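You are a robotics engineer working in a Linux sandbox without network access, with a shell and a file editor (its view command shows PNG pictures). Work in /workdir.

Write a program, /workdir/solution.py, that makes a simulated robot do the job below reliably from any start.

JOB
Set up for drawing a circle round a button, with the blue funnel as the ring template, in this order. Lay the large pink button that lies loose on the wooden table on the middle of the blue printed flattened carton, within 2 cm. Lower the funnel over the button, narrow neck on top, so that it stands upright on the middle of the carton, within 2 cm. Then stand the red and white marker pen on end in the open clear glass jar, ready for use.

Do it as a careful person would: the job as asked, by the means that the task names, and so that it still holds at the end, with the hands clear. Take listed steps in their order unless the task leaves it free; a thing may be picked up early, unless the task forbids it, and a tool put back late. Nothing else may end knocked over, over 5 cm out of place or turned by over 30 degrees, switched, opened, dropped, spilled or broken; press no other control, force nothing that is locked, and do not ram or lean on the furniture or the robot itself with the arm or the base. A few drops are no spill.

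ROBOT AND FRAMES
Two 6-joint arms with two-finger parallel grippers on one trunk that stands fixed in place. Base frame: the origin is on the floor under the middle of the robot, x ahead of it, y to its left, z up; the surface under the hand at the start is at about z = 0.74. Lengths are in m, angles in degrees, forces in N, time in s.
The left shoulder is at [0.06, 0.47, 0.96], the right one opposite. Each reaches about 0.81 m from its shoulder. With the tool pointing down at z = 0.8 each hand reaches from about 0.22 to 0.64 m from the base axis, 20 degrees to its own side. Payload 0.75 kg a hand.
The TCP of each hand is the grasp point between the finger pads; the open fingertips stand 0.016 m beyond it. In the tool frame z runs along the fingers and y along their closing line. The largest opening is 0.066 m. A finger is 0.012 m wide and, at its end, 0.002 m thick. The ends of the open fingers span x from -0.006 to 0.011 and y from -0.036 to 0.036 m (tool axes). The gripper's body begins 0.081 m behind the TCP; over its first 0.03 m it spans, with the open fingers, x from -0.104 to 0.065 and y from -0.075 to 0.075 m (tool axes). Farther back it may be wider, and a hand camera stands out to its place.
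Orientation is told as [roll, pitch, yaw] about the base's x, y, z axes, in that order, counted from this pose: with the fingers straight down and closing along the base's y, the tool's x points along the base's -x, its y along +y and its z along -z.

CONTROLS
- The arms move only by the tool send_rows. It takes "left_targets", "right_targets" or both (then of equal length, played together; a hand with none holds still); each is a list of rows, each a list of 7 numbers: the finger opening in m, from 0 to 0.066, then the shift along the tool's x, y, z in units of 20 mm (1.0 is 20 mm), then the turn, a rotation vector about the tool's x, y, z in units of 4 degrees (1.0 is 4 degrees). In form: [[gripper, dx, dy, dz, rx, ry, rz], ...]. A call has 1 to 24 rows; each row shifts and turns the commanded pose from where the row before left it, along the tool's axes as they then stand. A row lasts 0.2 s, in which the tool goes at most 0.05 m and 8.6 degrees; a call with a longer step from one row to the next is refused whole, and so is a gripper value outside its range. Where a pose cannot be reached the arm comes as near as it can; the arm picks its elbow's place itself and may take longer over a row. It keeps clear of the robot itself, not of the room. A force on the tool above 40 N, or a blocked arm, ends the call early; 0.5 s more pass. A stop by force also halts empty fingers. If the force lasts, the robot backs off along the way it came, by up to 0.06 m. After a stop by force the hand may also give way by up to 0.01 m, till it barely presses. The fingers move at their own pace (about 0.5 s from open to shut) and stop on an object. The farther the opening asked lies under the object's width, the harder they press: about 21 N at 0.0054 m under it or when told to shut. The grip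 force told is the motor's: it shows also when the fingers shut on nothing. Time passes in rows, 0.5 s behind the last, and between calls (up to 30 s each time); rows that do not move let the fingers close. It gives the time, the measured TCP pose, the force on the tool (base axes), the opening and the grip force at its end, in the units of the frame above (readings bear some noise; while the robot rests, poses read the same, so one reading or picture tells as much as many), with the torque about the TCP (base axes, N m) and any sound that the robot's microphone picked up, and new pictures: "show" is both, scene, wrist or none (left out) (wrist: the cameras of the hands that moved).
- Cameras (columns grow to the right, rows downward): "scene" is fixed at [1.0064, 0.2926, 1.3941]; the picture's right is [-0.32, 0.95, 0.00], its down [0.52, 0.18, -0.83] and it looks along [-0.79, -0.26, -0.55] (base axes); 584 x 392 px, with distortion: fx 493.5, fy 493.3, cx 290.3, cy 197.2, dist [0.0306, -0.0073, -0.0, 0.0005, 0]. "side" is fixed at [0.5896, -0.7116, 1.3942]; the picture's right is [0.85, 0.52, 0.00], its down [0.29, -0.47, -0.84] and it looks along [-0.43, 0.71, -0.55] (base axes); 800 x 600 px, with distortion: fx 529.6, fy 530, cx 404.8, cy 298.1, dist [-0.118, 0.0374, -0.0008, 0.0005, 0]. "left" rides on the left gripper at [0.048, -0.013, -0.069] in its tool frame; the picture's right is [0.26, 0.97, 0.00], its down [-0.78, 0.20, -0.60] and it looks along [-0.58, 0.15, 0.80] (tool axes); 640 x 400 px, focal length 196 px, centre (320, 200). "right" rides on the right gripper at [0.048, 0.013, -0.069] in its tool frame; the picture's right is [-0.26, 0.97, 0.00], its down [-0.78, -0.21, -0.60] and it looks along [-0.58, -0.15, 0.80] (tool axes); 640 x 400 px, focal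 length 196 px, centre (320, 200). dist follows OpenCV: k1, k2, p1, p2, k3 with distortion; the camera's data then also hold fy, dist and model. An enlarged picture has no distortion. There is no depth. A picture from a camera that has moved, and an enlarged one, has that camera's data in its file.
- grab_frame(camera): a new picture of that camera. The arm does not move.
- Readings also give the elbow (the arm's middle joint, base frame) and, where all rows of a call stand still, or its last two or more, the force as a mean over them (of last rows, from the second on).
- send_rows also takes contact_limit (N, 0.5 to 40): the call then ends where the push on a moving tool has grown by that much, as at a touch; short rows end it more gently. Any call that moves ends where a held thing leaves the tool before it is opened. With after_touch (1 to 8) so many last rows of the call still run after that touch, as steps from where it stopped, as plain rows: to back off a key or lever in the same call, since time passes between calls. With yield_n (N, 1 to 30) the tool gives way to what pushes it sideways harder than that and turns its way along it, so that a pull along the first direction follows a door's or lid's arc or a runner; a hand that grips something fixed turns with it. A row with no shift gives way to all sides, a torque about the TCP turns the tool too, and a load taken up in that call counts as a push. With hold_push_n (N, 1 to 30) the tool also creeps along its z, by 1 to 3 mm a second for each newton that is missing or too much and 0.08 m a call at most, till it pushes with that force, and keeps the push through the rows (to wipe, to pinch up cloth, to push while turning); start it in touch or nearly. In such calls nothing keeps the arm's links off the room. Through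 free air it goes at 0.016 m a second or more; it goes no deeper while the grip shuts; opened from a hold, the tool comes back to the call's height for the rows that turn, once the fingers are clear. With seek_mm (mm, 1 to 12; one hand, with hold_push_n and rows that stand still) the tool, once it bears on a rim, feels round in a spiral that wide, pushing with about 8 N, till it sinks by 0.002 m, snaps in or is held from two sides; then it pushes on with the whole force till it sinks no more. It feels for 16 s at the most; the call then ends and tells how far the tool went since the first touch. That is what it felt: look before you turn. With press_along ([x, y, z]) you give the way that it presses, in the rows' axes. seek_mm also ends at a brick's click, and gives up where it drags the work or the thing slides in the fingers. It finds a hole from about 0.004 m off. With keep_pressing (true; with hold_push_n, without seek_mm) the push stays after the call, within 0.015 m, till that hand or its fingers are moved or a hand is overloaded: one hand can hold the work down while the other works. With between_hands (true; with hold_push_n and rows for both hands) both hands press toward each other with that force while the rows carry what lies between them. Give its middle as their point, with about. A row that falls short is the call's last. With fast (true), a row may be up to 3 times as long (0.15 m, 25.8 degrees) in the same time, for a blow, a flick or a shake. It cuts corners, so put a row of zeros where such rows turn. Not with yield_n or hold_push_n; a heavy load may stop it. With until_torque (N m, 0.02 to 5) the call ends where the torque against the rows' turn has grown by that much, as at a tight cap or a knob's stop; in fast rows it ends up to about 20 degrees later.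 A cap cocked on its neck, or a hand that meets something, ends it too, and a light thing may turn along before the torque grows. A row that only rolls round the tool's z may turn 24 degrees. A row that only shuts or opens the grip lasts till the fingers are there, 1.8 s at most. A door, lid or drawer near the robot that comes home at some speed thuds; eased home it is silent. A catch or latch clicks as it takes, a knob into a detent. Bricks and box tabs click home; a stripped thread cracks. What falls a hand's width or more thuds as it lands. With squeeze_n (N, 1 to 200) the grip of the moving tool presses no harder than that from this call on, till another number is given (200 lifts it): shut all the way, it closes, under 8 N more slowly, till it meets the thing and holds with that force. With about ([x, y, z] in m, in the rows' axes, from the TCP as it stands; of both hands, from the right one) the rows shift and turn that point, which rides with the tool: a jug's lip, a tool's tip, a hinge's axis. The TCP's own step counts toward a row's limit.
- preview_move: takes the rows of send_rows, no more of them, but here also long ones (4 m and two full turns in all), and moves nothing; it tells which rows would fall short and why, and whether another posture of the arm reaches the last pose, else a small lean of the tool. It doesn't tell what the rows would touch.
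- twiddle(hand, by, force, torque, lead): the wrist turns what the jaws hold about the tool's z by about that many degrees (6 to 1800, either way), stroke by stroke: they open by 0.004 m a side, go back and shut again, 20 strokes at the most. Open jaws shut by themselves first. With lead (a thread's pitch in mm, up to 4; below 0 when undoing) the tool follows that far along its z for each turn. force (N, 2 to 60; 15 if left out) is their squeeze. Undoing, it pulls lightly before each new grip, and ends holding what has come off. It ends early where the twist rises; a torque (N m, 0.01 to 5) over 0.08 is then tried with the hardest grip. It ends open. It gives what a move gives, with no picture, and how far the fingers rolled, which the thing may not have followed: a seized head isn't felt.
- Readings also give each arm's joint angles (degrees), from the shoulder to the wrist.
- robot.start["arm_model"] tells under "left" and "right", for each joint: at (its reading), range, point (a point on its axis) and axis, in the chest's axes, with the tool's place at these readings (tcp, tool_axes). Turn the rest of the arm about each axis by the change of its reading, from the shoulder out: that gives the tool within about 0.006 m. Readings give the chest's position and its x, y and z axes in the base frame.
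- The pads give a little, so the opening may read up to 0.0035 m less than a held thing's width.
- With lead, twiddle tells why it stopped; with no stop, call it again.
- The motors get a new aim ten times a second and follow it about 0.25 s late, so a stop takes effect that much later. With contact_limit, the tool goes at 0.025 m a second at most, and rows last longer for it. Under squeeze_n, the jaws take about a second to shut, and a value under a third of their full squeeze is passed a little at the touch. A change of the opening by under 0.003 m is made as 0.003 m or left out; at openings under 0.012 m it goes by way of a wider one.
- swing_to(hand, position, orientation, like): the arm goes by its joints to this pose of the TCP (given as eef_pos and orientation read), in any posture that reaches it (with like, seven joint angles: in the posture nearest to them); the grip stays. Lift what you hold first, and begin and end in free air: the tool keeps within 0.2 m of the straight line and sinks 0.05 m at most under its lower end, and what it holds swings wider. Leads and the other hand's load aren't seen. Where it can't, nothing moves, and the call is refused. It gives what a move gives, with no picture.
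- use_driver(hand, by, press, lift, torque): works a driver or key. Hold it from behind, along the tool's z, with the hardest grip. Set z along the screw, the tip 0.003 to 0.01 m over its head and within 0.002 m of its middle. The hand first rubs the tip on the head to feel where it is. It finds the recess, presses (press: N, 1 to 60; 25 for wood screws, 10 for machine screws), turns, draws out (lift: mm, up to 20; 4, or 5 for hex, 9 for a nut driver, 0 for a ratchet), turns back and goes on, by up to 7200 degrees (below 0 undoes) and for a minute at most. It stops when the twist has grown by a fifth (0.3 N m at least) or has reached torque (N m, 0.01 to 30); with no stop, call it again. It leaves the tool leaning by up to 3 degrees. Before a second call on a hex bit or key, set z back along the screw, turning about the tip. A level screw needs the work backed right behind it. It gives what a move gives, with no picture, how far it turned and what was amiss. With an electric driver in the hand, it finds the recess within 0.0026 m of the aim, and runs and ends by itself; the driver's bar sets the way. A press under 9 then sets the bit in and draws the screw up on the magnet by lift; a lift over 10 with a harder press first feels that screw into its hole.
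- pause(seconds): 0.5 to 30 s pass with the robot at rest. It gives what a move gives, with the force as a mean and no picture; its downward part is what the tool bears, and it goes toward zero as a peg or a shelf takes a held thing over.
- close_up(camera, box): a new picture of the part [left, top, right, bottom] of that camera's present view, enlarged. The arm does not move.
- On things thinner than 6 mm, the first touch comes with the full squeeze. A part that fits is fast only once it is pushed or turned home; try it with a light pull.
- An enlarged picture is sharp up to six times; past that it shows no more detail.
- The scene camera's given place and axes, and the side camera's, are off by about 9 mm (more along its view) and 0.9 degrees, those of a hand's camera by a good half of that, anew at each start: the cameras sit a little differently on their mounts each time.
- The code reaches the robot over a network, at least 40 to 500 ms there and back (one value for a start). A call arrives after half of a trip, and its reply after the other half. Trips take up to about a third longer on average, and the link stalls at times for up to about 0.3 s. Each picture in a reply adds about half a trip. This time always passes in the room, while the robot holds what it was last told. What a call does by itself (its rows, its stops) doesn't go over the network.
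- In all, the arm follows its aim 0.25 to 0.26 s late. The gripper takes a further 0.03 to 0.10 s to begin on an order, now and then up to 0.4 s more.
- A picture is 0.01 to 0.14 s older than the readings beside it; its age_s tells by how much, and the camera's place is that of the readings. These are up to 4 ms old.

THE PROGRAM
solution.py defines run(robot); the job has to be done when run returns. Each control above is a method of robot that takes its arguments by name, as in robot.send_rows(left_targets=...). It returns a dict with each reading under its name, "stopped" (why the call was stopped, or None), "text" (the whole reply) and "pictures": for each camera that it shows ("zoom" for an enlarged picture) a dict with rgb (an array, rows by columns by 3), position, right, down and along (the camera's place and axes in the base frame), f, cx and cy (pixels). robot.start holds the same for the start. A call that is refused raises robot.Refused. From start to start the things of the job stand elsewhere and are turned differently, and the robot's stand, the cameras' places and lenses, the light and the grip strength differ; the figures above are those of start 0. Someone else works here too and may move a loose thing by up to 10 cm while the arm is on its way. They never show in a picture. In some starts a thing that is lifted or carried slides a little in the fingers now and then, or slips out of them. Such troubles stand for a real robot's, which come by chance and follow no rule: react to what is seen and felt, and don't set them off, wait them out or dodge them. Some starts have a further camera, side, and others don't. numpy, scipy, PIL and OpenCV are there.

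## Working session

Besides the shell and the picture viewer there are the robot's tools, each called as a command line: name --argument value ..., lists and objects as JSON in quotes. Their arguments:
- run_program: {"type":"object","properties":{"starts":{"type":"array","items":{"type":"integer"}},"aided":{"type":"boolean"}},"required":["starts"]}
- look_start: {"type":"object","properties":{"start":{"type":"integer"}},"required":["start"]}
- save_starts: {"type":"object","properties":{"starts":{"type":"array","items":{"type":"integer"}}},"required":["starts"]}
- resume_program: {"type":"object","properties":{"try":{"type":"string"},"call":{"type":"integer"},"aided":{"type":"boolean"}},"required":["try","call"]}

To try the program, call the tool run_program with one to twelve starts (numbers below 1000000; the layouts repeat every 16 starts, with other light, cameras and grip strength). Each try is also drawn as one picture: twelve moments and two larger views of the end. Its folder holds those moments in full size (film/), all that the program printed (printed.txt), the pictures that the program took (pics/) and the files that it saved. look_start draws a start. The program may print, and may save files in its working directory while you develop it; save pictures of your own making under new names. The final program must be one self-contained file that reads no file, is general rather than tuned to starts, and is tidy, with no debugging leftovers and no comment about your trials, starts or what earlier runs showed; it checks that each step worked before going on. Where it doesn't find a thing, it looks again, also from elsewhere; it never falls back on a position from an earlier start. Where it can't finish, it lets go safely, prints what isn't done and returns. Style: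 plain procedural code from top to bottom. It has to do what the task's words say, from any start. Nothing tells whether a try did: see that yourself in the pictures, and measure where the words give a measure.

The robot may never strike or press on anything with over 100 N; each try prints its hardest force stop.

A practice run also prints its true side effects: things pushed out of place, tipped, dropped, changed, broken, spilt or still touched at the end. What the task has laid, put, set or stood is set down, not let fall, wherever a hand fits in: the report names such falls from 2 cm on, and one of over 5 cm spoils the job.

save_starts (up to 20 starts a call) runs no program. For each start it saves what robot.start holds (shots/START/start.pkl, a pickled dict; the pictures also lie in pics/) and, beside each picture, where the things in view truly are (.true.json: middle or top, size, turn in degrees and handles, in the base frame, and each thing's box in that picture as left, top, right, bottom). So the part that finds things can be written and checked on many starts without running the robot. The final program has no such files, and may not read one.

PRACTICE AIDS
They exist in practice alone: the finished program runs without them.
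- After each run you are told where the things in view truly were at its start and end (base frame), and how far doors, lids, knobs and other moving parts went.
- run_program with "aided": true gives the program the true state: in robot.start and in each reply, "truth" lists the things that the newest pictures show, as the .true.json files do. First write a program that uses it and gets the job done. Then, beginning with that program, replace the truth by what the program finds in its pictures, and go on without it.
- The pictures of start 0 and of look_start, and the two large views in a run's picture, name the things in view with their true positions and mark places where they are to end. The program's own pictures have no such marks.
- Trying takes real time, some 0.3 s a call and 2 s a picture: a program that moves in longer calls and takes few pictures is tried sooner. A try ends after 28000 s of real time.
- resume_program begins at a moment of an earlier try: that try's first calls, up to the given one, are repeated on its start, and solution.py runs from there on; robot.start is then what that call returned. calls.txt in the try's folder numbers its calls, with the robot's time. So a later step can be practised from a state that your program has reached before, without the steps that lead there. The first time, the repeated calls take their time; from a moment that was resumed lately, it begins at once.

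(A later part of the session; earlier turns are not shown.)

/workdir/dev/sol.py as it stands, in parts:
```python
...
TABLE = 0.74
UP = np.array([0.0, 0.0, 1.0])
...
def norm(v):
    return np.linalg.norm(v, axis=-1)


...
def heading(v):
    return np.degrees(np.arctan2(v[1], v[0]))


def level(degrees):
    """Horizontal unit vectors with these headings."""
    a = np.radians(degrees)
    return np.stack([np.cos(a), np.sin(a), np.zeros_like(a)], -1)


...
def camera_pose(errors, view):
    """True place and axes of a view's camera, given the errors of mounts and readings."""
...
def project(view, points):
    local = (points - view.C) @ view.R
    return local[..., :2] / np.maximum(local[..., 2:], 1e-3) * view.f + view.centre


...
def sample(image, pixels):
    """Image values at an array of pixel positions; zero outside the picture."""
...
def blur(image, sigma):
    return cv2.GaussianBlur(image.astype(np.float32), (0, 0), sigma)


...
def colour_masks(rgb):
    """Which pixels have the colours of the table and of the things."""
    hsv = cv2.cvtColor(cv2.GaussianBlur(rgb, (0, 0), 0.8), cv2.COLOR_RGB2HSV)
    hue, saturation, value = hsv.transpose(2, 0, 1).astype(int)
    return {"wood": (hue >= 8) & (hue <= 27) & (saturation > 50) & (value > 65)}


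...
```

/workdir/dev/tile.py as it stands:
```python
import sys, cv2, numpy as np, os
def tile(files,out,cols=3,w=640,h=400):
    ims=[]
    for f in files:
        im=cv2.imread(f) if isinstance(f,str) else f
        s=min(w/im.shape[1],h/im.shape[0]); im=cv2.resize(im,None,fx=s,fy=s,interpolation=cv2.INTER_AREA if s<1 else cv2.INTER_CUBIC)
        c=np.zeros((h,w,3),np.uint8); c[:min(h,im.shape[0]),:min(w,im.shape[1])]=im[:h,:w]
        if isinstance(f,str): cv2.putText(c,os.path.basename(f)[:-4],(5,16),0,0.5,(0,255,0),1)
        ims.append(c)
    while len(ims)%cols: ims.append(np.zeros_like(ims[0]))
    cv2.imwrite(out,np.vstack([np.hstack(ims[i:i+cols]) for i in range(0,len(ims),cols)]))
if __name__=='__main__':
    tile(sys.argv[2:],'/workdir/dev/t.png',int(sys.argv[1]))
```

View /workdir/start0/pics/000_scene.png

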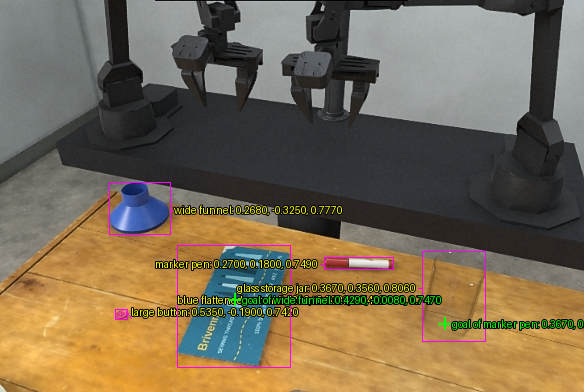

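run_program --starts '[16,17,18,19,20,21,22,23]' --aided true

```text
start 16: the program ran to its end; ended at 115 s after 46 calls; force stops 0; side effects: none; picture: runs/007_start16/film.png
truly, at the start (base frame, m): large button middle [0.535, -0.19, 0.742], turned -97.0 degrees; blue flattened carton middle [0.429, -0.008, 0.742], turned -172.0 degrees; wide funnel middle [0.268, -0.325, 0.777], turned 14.0 degrees; marker pen middle [0.27, 0.18, 0.749], turned -74.0 degrees; glass storage jar middle [0.367, 0.356, 0.806], turned 85.0 degrees; bag of safety pins middle [0.606, 0.205, 0.747], turned 90.0 degrees; bag of white labels middle [0.629, 0.212, 0.751], turned 90.0 degrees
truly, at the end (base frame, m): large button middle [0.535, -0.19, 0.742], turned -97.0 degrees; blue flattened carton middle [0.429, -0.008, 0.742], turned -172.0 degrees; wide funnel middle [0.268, -0.325, 0.777], turned 14.0 degrees; marker pen middle [0.27, 0.18, 0.749], turned -74.0 degrees; glass storage jar middle [0.367, 0.356, 0.806], turned 85.0 degrees
misfit 0.0005 5

start 17: the program ran to its end; ended at 103 s after 46 calls; force stops 0; side effects: none; picture: runs/007_start17/film.png
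truly, at the start (base frame, m): large button middle [0.59, -0.127, 0.742], turned 8.0 degrees; blue flattened carton middle [0.321, 0.015, 0.742], turned 35.0 degrees; wide funnel middle [0.264, -0.257, 0.777], turned -43.0 degrees; marker pen middle [0.259, 0.238, 0.749], turned 117.0 degrees; glass storage jar middle [0.365, 0.242, 0.806], turned -21.0 degrees
truly, at the end (base frame, m): large button middle [0.59, -0.127, 0.742], turned 8.0 degrees; blue flattened carton middle [0.321, 0.015, 0.742], turned 35.0 degrees; wide funnel middle [0.264, -0.257, 0.777], turned -43.0 degrees; marker pen middle [0.259, 0.238, 0.749], turned 117.0 degrees; glass storage jar middle [0.365, 0.242, 0.806], turned -21.0 degrees
misfit 0.0007 5

start 18: the program ran to its end; ended at 105 s after 47 calls; force stops 0; side effects: none; picture: runs/007_start18/film.png
truly, at the start (base frame, m): large button middle [0.606, -0.117, 0.742], turned -159.0 degrees; blue flattened carton middle [0.383, 0.033, 0.742], turned 174.0 degrees; wide funnel middle [0.313, -0.257, 0.777], turned -166.0 degrees; marker pen middle [0.329, 0.271, 0.749], turned 92.0 degrees; glass storage jar middle [0.499, 0.233, 0.806], turned 93.0 degrees; bag of safety pins middle [0.606, 0.156, 0.747], turned 90.0 degrees; bag of white labels middle [0.629, 0.163, 0.751], turned 90.0 degrees
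truly, at the end (base frame, m): large button middle [0.606, -0.117, 0.742], turned -159.0 degrees; blue flattened carton middle [0.383, 0.033, 0.742], turned 174.0 degrees; wide funnel middle [0.313, -0.257, 0.777], turned -166.0 degrees; marker pen middle [0.329, 0.271, 0.749], turned 92.0 degrees; glass storage jar middle [0.499, 0.233, 0.806], turned 93.0 degrees
misfit 0.0008 6

start 19: the program ran to its end; ended at 101 s after 47 calls; force stops 0; side effects: none; picture: runs/007_start19/film.png
truly, at the start (base frame, m): large button middle [0.644, -0.219, 0.742], turned 20.0 degrees; blue flattened carton middle [0.544, -0.028, 0.742], turned 13.0 degrees; wide funnel middle [0.534, -0.333, 0.777], turned 137.0 degrees; marker pen middle [0.487, 0.187, 0.749], turned -66.0 degrees; glass storage jar middle [0.477, 0.324, 0.806], turned -15.0 degrees
truly, at the end (base frame, m): large button middle [0.644, -0.219, 0.742], turned 20.0 degrees; blue flattened carton middle [0.544, -0.028, 0.742], turned 13.0 degrees; wide funnel middle [0.534, -0.333, 0.777], turned 137.0 degrees; marker pen middle [0.487, 0.187, 0.749], turned -66.0 degrees; glass storage jar middle [0.477, 0.324, 0.806], turned -15.0 degrees
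misfit 0.0004 5

start 20: the program ran to its end; ended at 106 s after 47 calls; force stops 0; side effects: none; picture: runs/007_start20/film.png
truly, at the start (base frame, m): large button middle [0.537, -0.011, 0.742], turned 56.0 degrees; blue flattened carton middle [0.336, 0.115, 0.742], turned -105.0 degrees; wide funnel middle [0.294, -0.25, 0.777], turned -67.0 degrees; marker pen middle [0.295, 0.44, 0.749], turned 2.0 degrees; glass storage jar middle [0.509, 0.39, 0.806], turned 7.0 degrees
truly, at the end (base frame, m): large button middle [0.537, -0.011, 0.742], turned 56.0 degrees; blue flattened carton middle [0.336, 0.115, 0.742], turned -105.0 degrees; wide funnel middle [0.294, -0.25, 0.777], turned -67.0 degrees; marker pen middle [0.295, 0.44, 0.749], turned 2.0 degrees; glass storage jar middle [0.509, 0.39, 0.806], turned 7.0 degrees
misfit 0.0004 6

start 21: the program ran to its end; ended at 107 s after 47 calls; force stops 0; side effects: none; picture: runs/007_start21/film.png
truly, at the start (base frame, m): large button middle [0.609, -0.109, 0.742], turned -2.0 degrees; blue flattened carton middle [0.361, 0.104, 0.742], turned 171.0 degrees; wide funnel middle [0.451, -0.14, 0.777], turned -29.0 degrees; marker pen middle [0.344, 0.402, 0.749], turned -76.0 degrees; glass storage jar middle [0.489, 0.309, 0.806], turned 178.0 degrees
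truly, at the end (base frame, m): large button middle [0.609, -0.109, 0.742], turned -2.0 degrees; blue flattened carton middle [0.361, 0.104, 0.742], turned 171.0 degrees; wide funnel middle [0.451, -0.14, 0.777], turned -29.0 degrees; marker pen middle [0.344, 0.402, 0.749], turned -76.0 degrees; glass storage jar middle [0.489, 0.309, 0.806], turned 178.0 degrees
misfit 0.0006 6

start 22: the program ran to its end; ended at 102 s after 48 calls; force stops 0; side effects: none; picture: runs/007_start22/film.png
truly, at the start (base frame, m): large button middle [0.585, -0.118, 0.742], turned 86.0 degrees; blue flattened carton middle [0.309, -0.008, 0.742], turned -118.0 degrees; wide funnel middle [0.341, -0.304, 0.777], turned -167.0 degrees; marker pen middle [0.336, 0.231, 0.749], turned 164.0 degrees; glass storage jar middle [0.472, 0.328, 0.806], turned -37.0 degrees; bag of safety pins middle [0.606, 0.205, 0.747], turned 90.0 degrees; bag of white labels middle [0.629, 0.212, 0.751], turned 90.0 degrees
truly, at the end (base frame, m): large button middle [0.585, -0.118, 0.742], turned 86.0 degrees; blue flattened carton middle [0.309, -0.008, 0.742], turned -118.0 degrees; wide funnel middle [0.341, -0.304, 0.777], turned -167.0 degrees; marker pen middle [0.336, 0.231, 0.749], turned 164.0 degrees; glass storage jar middle [0.472, 0.328, 0.806], turned -37.0 degrees
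misfit 0.0008 6

start 23: the program ran to its end; ended at 109 s after 47 calls; force stops 0; side effects: none; picture: runs/007_start23/film.png
truly, at the start (base frame, m): large button middle [0.588, -0.109, 0.742], turned -151.0 degrees; blue flattened carton middle [0.401, 0.04, 0.742], turned -104.0 degrees; wide funnel middle [0.41, -0.249, 0.777], turned 23.0 degrees; marker pen middle [0.313, 0.282, 0.749], turned 25.0 degrees; glass storage jar middle [0.526, 0.291, 0.806], turned -83.0 degrees; bag of safety pins middle [0.606, 0.155, 0.747], turned 90.0 degrees; bag of white labels middle [0.629, 0.162, 0.751], turned 90.0 degrees; bag of olive buttons middle [0.682, 0.221, 0.747], turned 90.0 degrees
truly, at the end (base frame, m): large button middle [0.588, -0.109, 0.742], turned -151.0 degrees; blue flattened carton middle [0.401, 0.04, 0.742], turned -104.0 degrees; wide funnel middle [0.41, -0.249, 0.777], turned 23.0 degrees; marker pen middle [0.313, 0.282, 0.749], turned 25.0 degrees; glass storage jar middle [0.526, 0.291, 0.806], turned -83.0 degrees
misfit 0.0005 6
```

run_program --starts '[24,25,26,27,28,29,30,31]' --aided true

```text
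start 24: the program ran to its end; ended at 101 s after 47 calls; force stops 0; side effects: none; picture: runs/008_start24/film.png
truly, at the start (base frame, m): large button middle [0.584, -0.059, 0.742], turned 27.0 degrees; blue flattened carton middle [0.355, 0.089, 0.742], turned -147.0 degrees; wide funnel middle [0.297, -0.169, 0.777], turned 102.0 degrees; marker pen middle [0.307, 0.459, 0.749], turned -51.0 degrees; glass storage jar middle [0.484, 0.284, 0.806], turned -102.0 degrees
truly, at the end (base frame, m): large button middle [0.584, -0.059, 0.742], turned 27.0 degrees; blue flattened carton middle [0.355, 0.089, 0.742], turned -147.0 degrees; wide funnel middle [0.297, -0.169, 0.777], turned 102.0 degrees; marker pen middle [0.307, 0.459, 0.749], turned -51.0 degrees; glass storage jar middle [0.484, 0.284, 0.806], turned -102.0 degrees
misfit 0.0006 6

start 25: the program ran to its end; ended at 99 s after 47 calls; force stops 0; side effects: none; picture: runs/008_start25/film.png
truly, at the start (base frame, m): large button middle [0.579, -0.198, 0.742], turned -4.0 degrees; blue flattened carton middle [0.394, -0.043, 0.742], turned -169.0 degrees; wide funnel middle [0.422, -0.323, 0.777], turned 69.0 degrees; marker pen middle [0.365, 0.208, 0.749], turned 0.0 degrees; glass storage jar middle [0.396, 0.283, 0.806], turned -162.0 degrees
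truly, at the end (base frame, m): large button middle [0.579, -0.198, 0.742], turned -4.0 degrees; blue flattened carton middle [0.394, -0.043, 0.742], turned -169.0 degrees; wide funnel middle [0.422, -0.323, 0.777], turned 69.0 degrees; marker pen middle [0.365, 0.208, 0.749], turned 0.0 degrees; glass storage jar middle [0.396, 0.283, 0.806], turned -162.0 degrees
misfit 0.0006 6

start 26: the program ran to its end; ended at 105 s after 46 calls; force stops 0; side effects: none; picture: runs/008_start26/film.png
truly, at the start (base frame, m): large button middle [0.547, -0.152, 0.742], turned -159.0 degrees; blue flattened carton middle [0.33, 0.059, 0.742], turned 171.0 degrees; wide funnel middle [0.342, -0.23, 0.777], turned -126.0 degrees; marker pen middle [0.266, 0.403, 0.749], turned 155.0 degrees; glass storage jar middle [0.425, 0.324, 0.806], turned 65.0 degrees
truly, at the end (base frame, m): large button middle [0.547, -0.152, 0.742], turned -159.0 degrees; blue flattened carton middle [0.33, 0.059, 0.742], turned 171.0 degrees; wide funnel middle [0.342, -0.23, 0.777], turned -126.0 degrees; marker pen middle [0.266, 0.403, 0.749], turned 155.0 degrees; glass storage jar middle [0.425, 0.324, 0.806], turned 65.0 degrees
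misfit 0.0004 5

start 27: the program ran to its end; ended at 100 s after 47 calls; force stops 0; side effects: none; picture: runs/008_start27/film.png
truly, at the start (base frame, m): large button middle [0.561, -0.066, 0.742], turned -133.0 degrees; blue flattened carton middle [0.371, 0.09, 0.742], turned 18.0 degrees; wide funnel middle [0.423, -0.157, 0.777], turned -123.0 degrees; marker pen middle [0.374, 0.299, 0.749], turned 17.0 degrees; glass storage jar middle [0.533, 0.327, 0.806], turned -165.0 degrees
truly, at the end (base frame, m): large button middle [0.561, -0.066, 0.742], turned -133.0 degrees; blue flattened carton middle [0.371, 0.09, 0.742], turned 18.0 degrees; wide funnel middle [0.423, -0.157, 0.777], turned -123.0 degrees; marker pen middle [0.374, 0.299, 0.749], turned 17.0 degrees; glass storage jar middle [0.533, 0.327, 0.806], turned -165.0 degrees
misfit 0.0006 6

start 28: the program ran to its end; ended at 118 s after 46 calls; force stops 0; side effects: none; picture: runs/008_start28/film.png
truly, at the start (base frame, m): large button middle [0.606, -0.146, 0.742], turned 58.0 degrees; blue flattened carton middle [0.317, 0.136, 0.742], turned -1.0 degrees; wide funnel middle [0.451, -0.281, 0.777], turned 8.0 degrees; marker pen middle [0.371, 0.31, 0.749], turned -70.0 degrees; glass storage jar middle [0.539, 0.373, 0.806], turned 40.0 degrees; bag of safety pins middle [0.606, 0.205, 0.747], turned 90.0 degrees; bag of white labels middle [0.629, 0.212, 0.751], turned 90.0 degrees; bag of olive buttons middle [0.682, 0.271, 0.747], turned 90.0 degrees; bag of slate buttons middle [0.692, 0.237, 0.75], turned 90.0 degrees
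truly, at the end (base frame, m): large button middle [0.606, -0.146, 0.742], turned 58.0 degrees; blue flattened carton middle [0.317, 0.136, 0.742], turned -1.0 degrees; wide funnel middle [0.451, -0.281, 0.777], turned 8.0 degrees; marker pen middle [0.371, 0.31, 0.749], turned -70.0 degrees; glass storage jar middle [0.539, 0.373, 0.806], turned 40.0 degrees
misfit 0.0005 5

start 29: the program ran to its end; ended at 107 s after 47 calls; force stops 0; side effects: none; picture: runs/008_start29/film.png
truly, at the start (base frame, m): large button middle [0.576, -0.105, 0.742], turned 116.0 degrees; blue flattened carton middle [0.361, 0.077, 0.742], turned 33.0 degrees; wide funnel middle [0.422, -0.149, 0.777], turned -50.0 degrees; marker pen middle [0.348, 0.28, 0.749], turned 163.0 degrees; glass storage jar middle [0.525, 0.303, 0.806], turned 89.0 degrees
truly, at the end (base frame, m): large button middle [0.576, -0.105, 0.742], turned 116.0 degrees; blue flattened carton middle [0.361, 0.077, 0.742], turned 33.0 degrees; wide funnel middle [0.422, -0.149, 0.777], turned -50.0 degrees; marker pen middle [0.348, 0.28, 0.749], turned 163.0 degrees; glass storage jar middle [0.525, 0.303, 0.806], turned 89.0 degrees
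misfit 0.0007 6

start 30: the program ran to its end; ended at 103 s after 48 calls; force stops 0; side effects: none; picture: runs/008_start30/film.png
truly, at the start (base frame, m): large button middle [0.634, -0.147, 0.742], turned -172.0 degrees; blue flattened carton middle [0.457, -0.004, 0.742], turned -120.0 degrees; wide funnel middle [0.453, -0.264, 0.777], turned -62.0 degrees; marker pen middle [0.299, 0.264, 0.749], turned -9.0 degrees; glass storage jar middle [0.448, 0.292, 0.806], turned 121.0 degrees; bag of safety pins middle [0.606, 0.255, 0.747], turned 90.0 degrees
truly, at the end (base frame, m): large button middle [0.634, -0.147, 0.742], turned -172.0 degrees; blue flattened carton middle [0.457, -0.004, 0.742], turned -120.0 degrees; wide funnel middle [0.453, -0.264, 0.777], turned -62.0 degrees; marker pen middle [0.299, 0.264, 0.749], turned -9.0 degrees; glass storage jar middle [0.448, 0.292, 0.806], turned 121.0 degrees
misfit 0.0005 6

start 31: the program ran to its end; ended at 98 s after 45 calls; force stops 0; side effects: none; picture: runs/008_start31/film.png
truly, at the start (base frame, m): large button middle [0.577, -0.097, 0.742], turned 139.0 degrees; blue flattened carton middle [0.391, 0.003, 0.742], turned -30.0 degrees; wide funnel middle [0.338, -0.236, 0.777], turned -169.0 degrees; marker pen middle [0.395, 0.361, 0.749], turned -108.0 degrees; glass storage jar middle [0.517, 0.238, 0.806], turned 165.0 degrees
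truly, at the end (base frame, m): large button middle [0.577, -0.097, 0.742], turned 139.0 degrees; blue flattened carton middle [0.391, 0.003, 0.742], turned -30.0 degrees; wide funnel middle [0.338, -0.236, 0.777], turned -169.0 degrees; marker pen middle [0.395, 0.361, 0.749], turned -108.0 degrees; glass storage jar middle [0.517, 0.238, 0.806], turned 165.0 degrees
misfit 0.0005 4
```

```bash
cd /workdir; ls -la runs/007_start16 runs/007_start16/pics | head -50
```

```text
runs/007_start16:
total 19560
drwxr-xr-x  4 agent agent     4096 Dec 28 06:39 .
drwxr-xr-x 26 agent agent     4096 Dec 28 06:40 ..
-rw-r--r--  1 agent agent      916 Jan  1  1970 calls.txt
drwxr-xr-x  2 agent agent     4096 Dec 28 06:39 film
-rw-r--r--  1 agent agent  1507642 Jan  1  1970 film.png
-rw-r--r--  1 agent agent 18470633 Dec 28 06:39 log.pkl
drwxr-xr-x  2 agent agent     4096 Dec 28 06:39 pics
-rw-r--r--  1 agent agent       16 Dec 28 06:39 printed.txt
-rw-r--r--  1 agent agent    19201 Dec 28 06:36 solution.py

runs/007_start16/pics:
total 11248
drwxr-xr-x 2 agent agent   4096 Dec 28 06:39 .
drwxr-xr-x 4 agent agent   4096 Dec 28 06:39 ..
-rw-r--r-- 1 agent agent    196 Jan  1  1970 000_left.json
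-rw-r--r-- 1 agent agent 416517 Jan  1  1970 000_left.png
-rw-r--r-- 1 agent agent    199 Jan  1  1970 000_right.json
-rw-r--r-- 1 agent agent 412677 Jan  1  1970 000_right.png
-rw-r--r-- 1 agent agent    273 Jan  1  1970 000_scene.json
-rw-r--r-- 1 agent agent 360166 Jan  1  1970 000_scene.png
-rw-r--r-- 1 agent agent    272 Jan  1  1970 000_side.json
-rw-r--r-- 1 agent agent 753063 Jan  1  1970 000_side.png
-rw-r--r-- 1 agent agent    199 Jan  1  1970 004_zoom.json
-rw-r--r-- 1 agent agent 307220 Jan  1  1970 004_zoom.png
-rw-r--r-- 1 agent agent    198 Jan  1  1970 005_zoom.json
-rw-r--r-- 1 agent agent 324717 Jan  1  1970 005_zoom.png
-rw-r--r-- 1 agent agent    199 Jan  1  1970 006_zoom.json
-rw-r--r-- 1 agent agent 340828 Jan  1  1970 006_zoom.png
-rw-r--r-- 1 agent agent    199 Jan  1  1970 007_zoom.json
-rw-r--r-- 1 agent agent 391095 Jan  1  1970 007_zoom.png
-rw-r--r-- 1 agent agent    200 Jan  1  1970 008_zoom.json
-rw-r--r-- 1 agent agent 391700 Jan  1  1970 008_zoom.png
-rw-r--r-- 1 agent agent    200 Jan  1  1970 012_right.json
-rw-r--r-- 1 agent agent 402219 Jan  1  1970 012_right.png
-rw-r--r-- 1 agent agent    198 Jan  1  1970 016_right.json
-rw-r--r-- 1 agent agent 413707 Jan  1  1970 016_right.png
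-rw-r--r-- 1 agent agent    200 Jan  1  1970 019_right.json
-rw-r--r-- 1 agent agent 429324 Jan  1  1970 019_right.png
-rw-r--r-- 1 agent agent    203 Jan  1  1970 023_right.json
-rw-r--r-- 1 agent agent 404462 Jan  1  1970 023_right.png
-rw-r--r-- 1 agent agent    200 Jan  1  1970 026_right.json
-rw-r--r-- 1 agent agent 418427 Jan  1  1970 026_right.png
-rw-r--r-- 1 agent agent    200 Jan  1  1970 033_left.json
-rw-r--r-- 1 agent agent 427700 Jan  1  1970 033_left.png
-rw-r--r-- 1 agent agent    200 Jan  1  1970 037_left.json
-rw-r--r-- 1 agent agent 424702 Jan  1  1970 037_left.png
-rw-r--r-- 1 agent agent    199 Jan  1  1970 040_left.json
-rw-r--r-- 1 agent agent 415232 Jan  1  1970 040_left.png
```

```bash
cd /workdir/dev
cat > data.py <<'E'
import pickle,glob,numpy as np,cv2
from sol import *
from tile import tile
np.set_printoptions(suppress=True,linewidth=200,precision=4)
def load(n):
    d=pickle.load(open(glob.glob(f'/workdir/runs/00[78]_start{n}/log.pkl')[0],'rb'))
    for v in d['tiles']+d['views']+[d['scene']]: v.C,v.R=camera_pose(d['errors'],v)
    return d
def bgr(v): return np.ascontiguousarray(v.rgb[...,::-1])
def draw(im,v,pts,c=(0,255,0),r=0):
    for p in project(v,np.asarray(pts).reshape(-1,3)):
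        if np.all(np.abs(p)<5000): cv2.circle(im,(int(round(p[0]*16)),int(round(p[1]*16))),max(r*16,6),c,-1,cv2.LINE_AA,4)
    return im
E
cat > f1.py <<'E'
from data import *
ims=[]
for n in (16,17,20,25):
    d=load(n); ims+= [bgr(v) for v in d['parked']]+[bgr(d['scene'])]
tile(ims,'t.png',3)
E
python3 f1.py
```

```text
(no output)
```

View /workdir/dev/t.png

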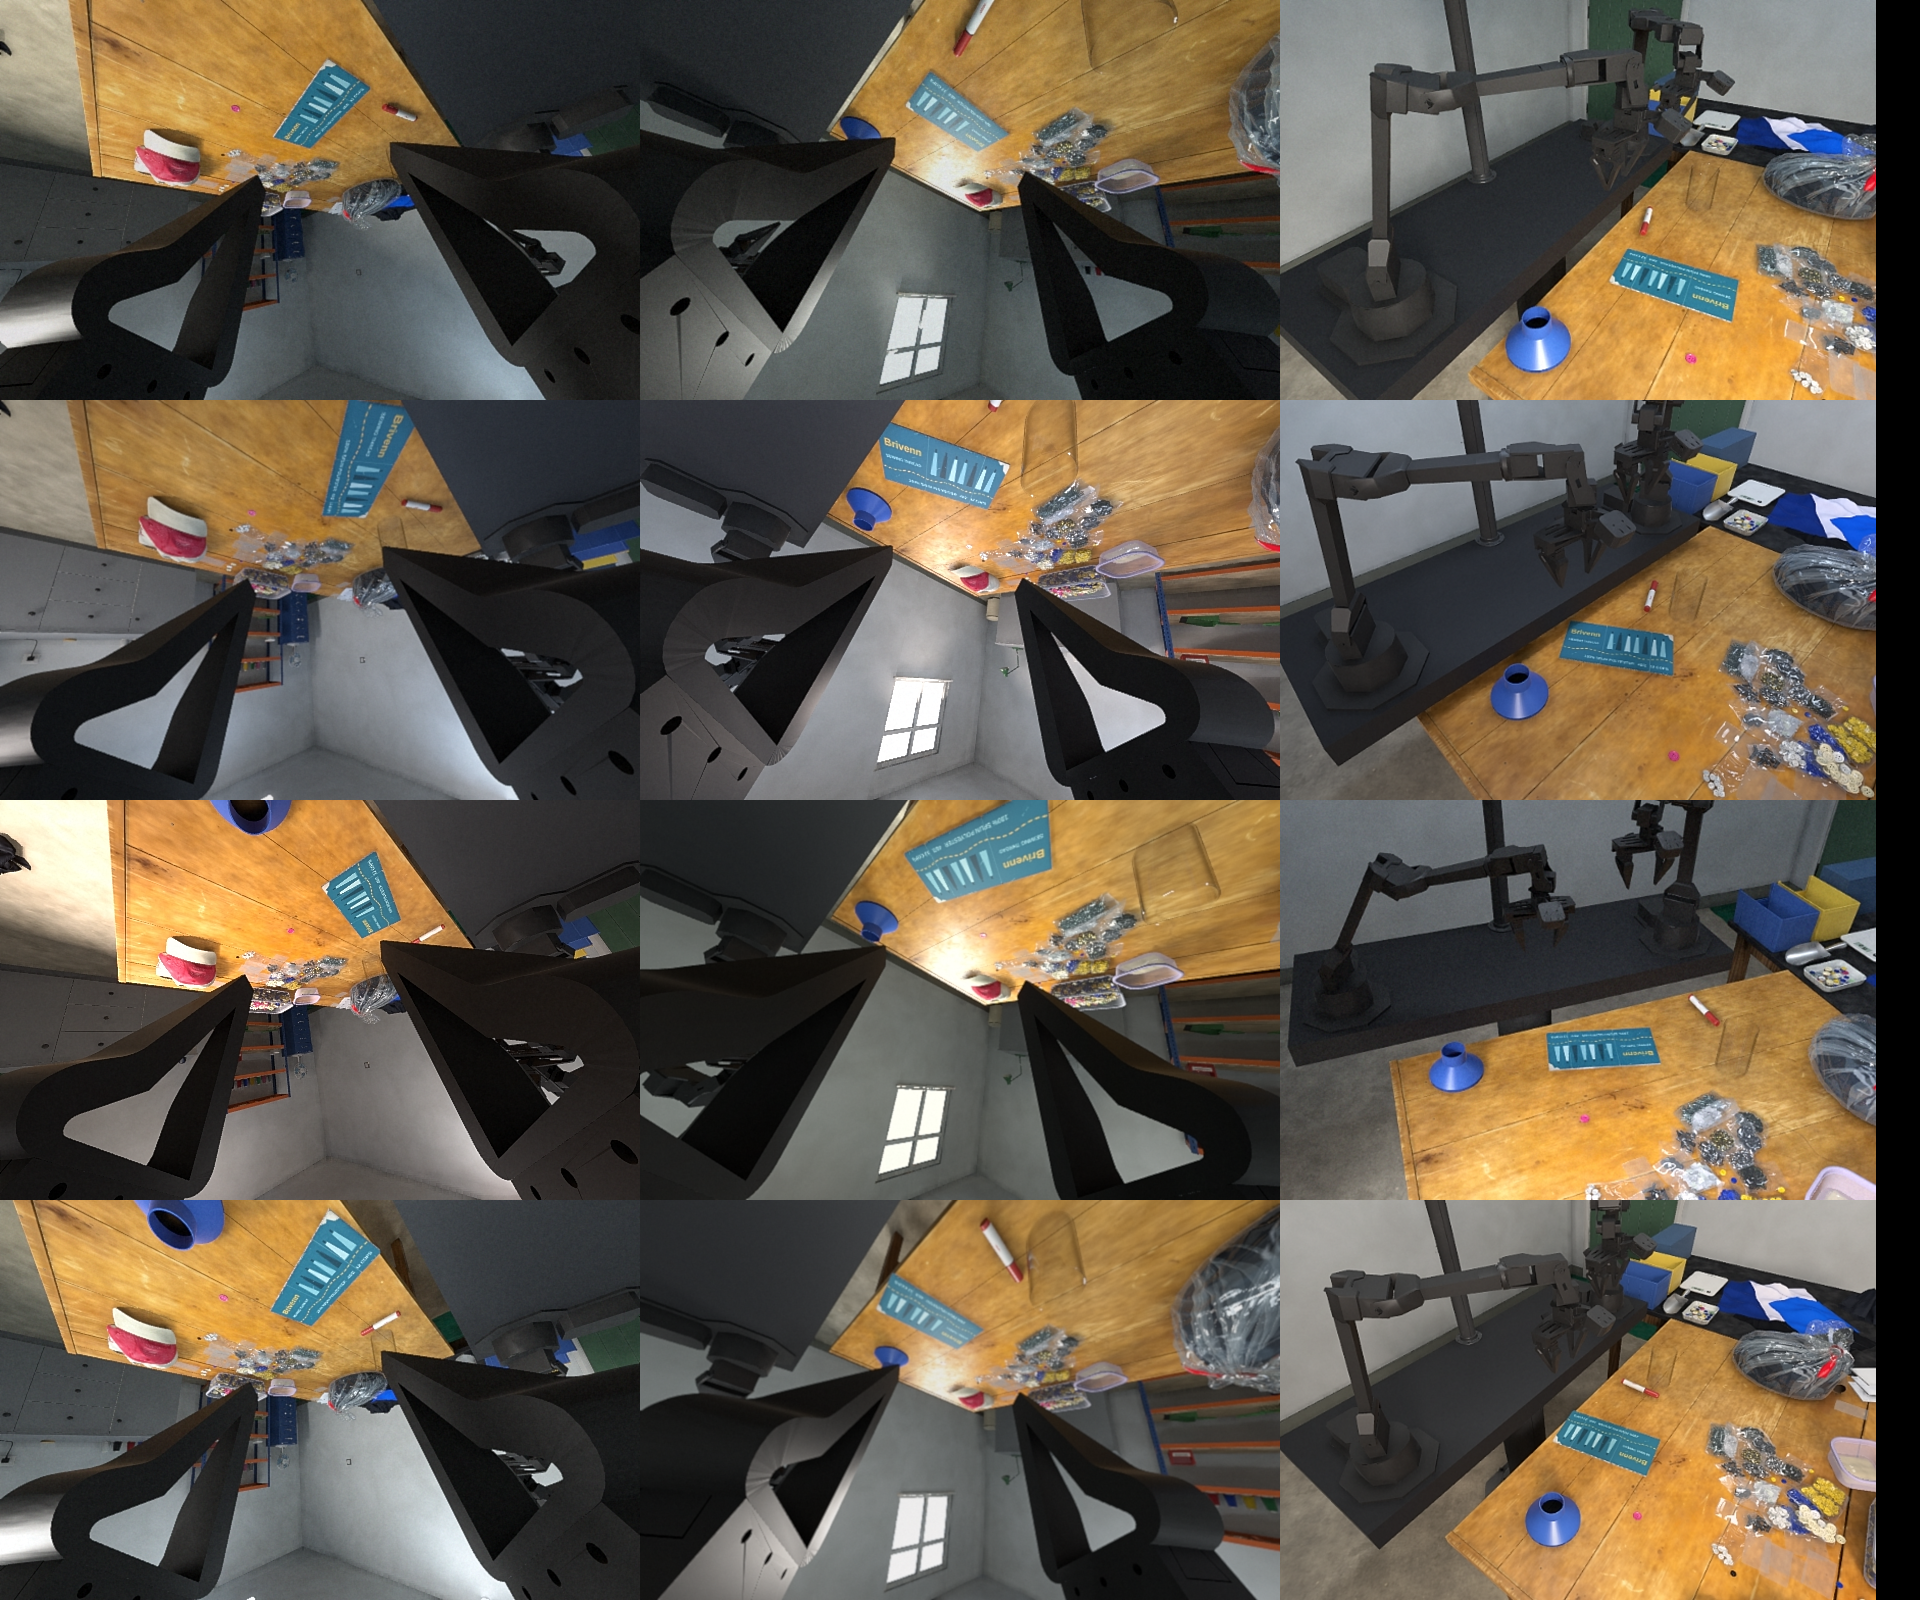

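```bash
cd /workdir/dev; cat > f2.py <<'E'
from data import *
ims=[]
for n in range(16,32):
    d=load(n); z=d['zooms']['glass storage jar'][0]
    ims.append(bgr(z) if z else np.zeros((10,10,3),np.uint8))
tile(ims,'t.png',4,500,340)
E
python3 f2.py
```

```text
(no output)
```

View /workdir/dev/t.png

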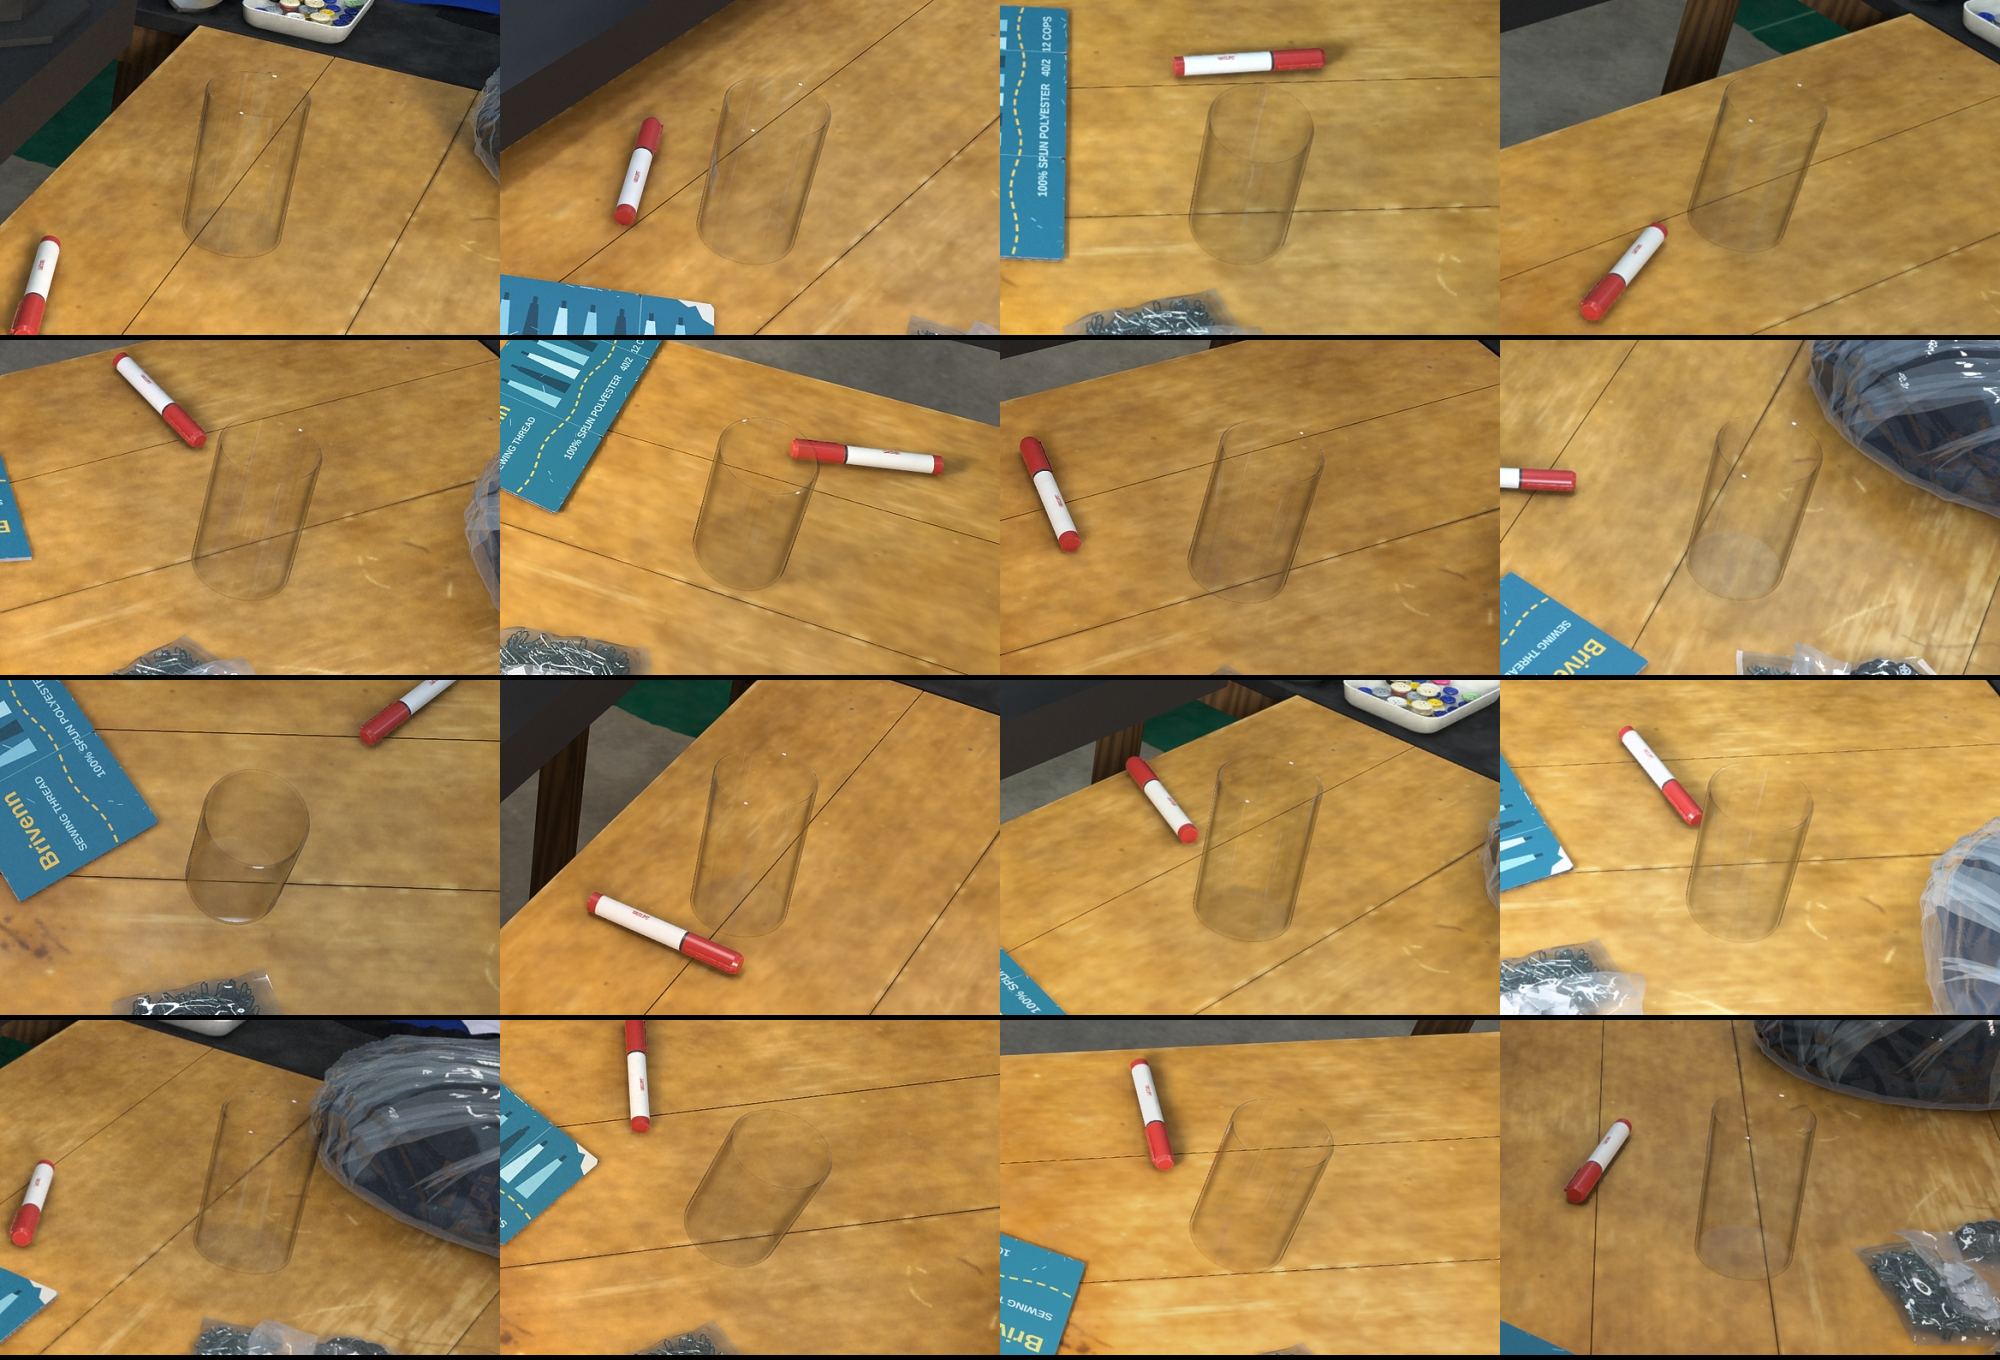

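```bash
cd /workdir/dev; cat > f3.py <<'E'
from data import *
import collections
offs=np.arange(-10,7,1)*0.001
acc=collections.defaultdict(list)
for n in range(16,32):
    d=load(n); c=np.array(d['truth']['glass storage jar']['centre']); c[2]=TABLE
    z=d['zooms']['glass storage jar']
    for kind,vs in (('scene',[z[0]]),('tiles',d['tiles']),('hand',d['views'][5:])):
      for v in vs:
        if v is None: continue
        tone=np.log(blur(v.rgb[...,:2].astype(np.float32).sum(-1),0.7)+20); wood=colour_masks(v.rgb)['wood'].astype(np.float32)
        h=heading(v.C-c); D=norm((v.C-c)[:2])
        if D<0.06: continue
        a=np.degrees(np.arccos(.04/D))
        for name,hs,zs in (('side',[h+a,h-a],np.linspace(.015,.115,10)),('bottom',h+np.linspace(-60,60,9),[0.002]),('rimfar',h+180+np.linspace(-60,60,9),[.131]),('rimnear',h+np.linspace(-60,60,9),[.131]),('rimside',h+np.array([70,85,100,115,-70,-85,-100,-115]),[.131])):
            for hh in hs:
                for zz in zs:
                    P=c+UP*zz+(0.04+offs)[:,None]*level(hh); px=project(v,P)
                    if sample(wood,px).min()>.9:
                        t=sample(tone,px); acc[kind,name].append(t-t[-3:].mean())
print(offs*1000)
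np.set_printoptions(precision=0)
for k,a in acc.items(): print(k,len(a),np.median(a,0)*1000)
E
python3 f3.py
```

```text
[-10.  -9.  -8.  -7.  -6.  -5.  -4.  -3.  -2.  -1.   0.   1.   2.   3.   4.   5.   6.]
('scene', 'side') 315 [-132. -144. -157. -174. -200. -241. -259. -252. -231. -180.  -60.  -20.  -10.   -5.   -1.   -0.    1.]
('scene', 'bottom') 142 [-102. -104. -101. -100.  -96.  -93.  -81.  -71.  -58.  -40.  -32.  -23.  -16.  -12.   -4.    1.    4.]
('scene', 'rimfar') 135 [-10. -11.  -8. -10. -12.  -6.  -8. -10.  -4.  -4.   0.   3.   3.   0.   1.   0.  -1.]
('scene', 'rimnear') 142 [69. 67. 66. 63. 68. 51. 43. 40. 31. 26. 24. 11.  6.  5.  2.  0. -3.]
('scene', 'rimside') 123 [-37. -43. -49. -55. -67. -73. -79. -89. -95. -67. -34. -16.  -3.   1.   0.   0.  -1.]
('tiles', 'side') 364 [-131. -146. -155. -181. -196. -231. -262. -251. -236. -187.  -83.  -26.  -13.   -7.   -2.    0.    2.]
('tiles', 'bottom') 179 [-95. -94. -96. -94. -91. -84. -76. -64. -54. -43. -29. -24. -15.  -9.  -3.   0.   3.]
('tiles', 'rimfar') 168 [-12.  -9. -10. -14. -12.  -4. -11. -13. -10.  -9.  -3.   1.   2.   1.   1.   0.  -2.]
('tiles', 'rimnear') 171 [72. 73. 73. 70. 64. 59. 57. 47. 36. 23. 21.  6.  3.  3.  1.  0. -1.]
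('tiles', 'rimside') 146 [-33. -41. -47. -55. -61. -68. -80. -88. -87. -88. -45. -24. -10.  -3.   0.   1.   0.]
('hand', 'side') 943 [-163. -186. -200. -207. -213. -210. -199. -184. -159. -121.  -85.  -56.  -31.  -18.   -6.    1.    5.]
('hand', 'bottom') 481 [-141. -141. -140. -133. -128. -118.  -99.  -85.  -73.  -57.  -45.  -31.  -21.  -12.   -6.    0.    6.]
('hand', 'rimfar') 217 [-31. -30. -31. -24. -26. -20. -14. -14.  -8.  -4.  -3.  -1.  -3.  -2.  -1.  -0.   2.]
('hand', 'rimnear') 361 [55. 55. 53. 51. 47. 42. 33. 26. 23. 17. 15.  8.  4.  3.  0.  0.  0.]
('hand', 'rimside') 245 [ -77.  -83.  -88.  -92. -100. -102. -100.  -79.  -64.  -54.  -38.  -28.  -18.   -9.   -2.    1.    2.]
```

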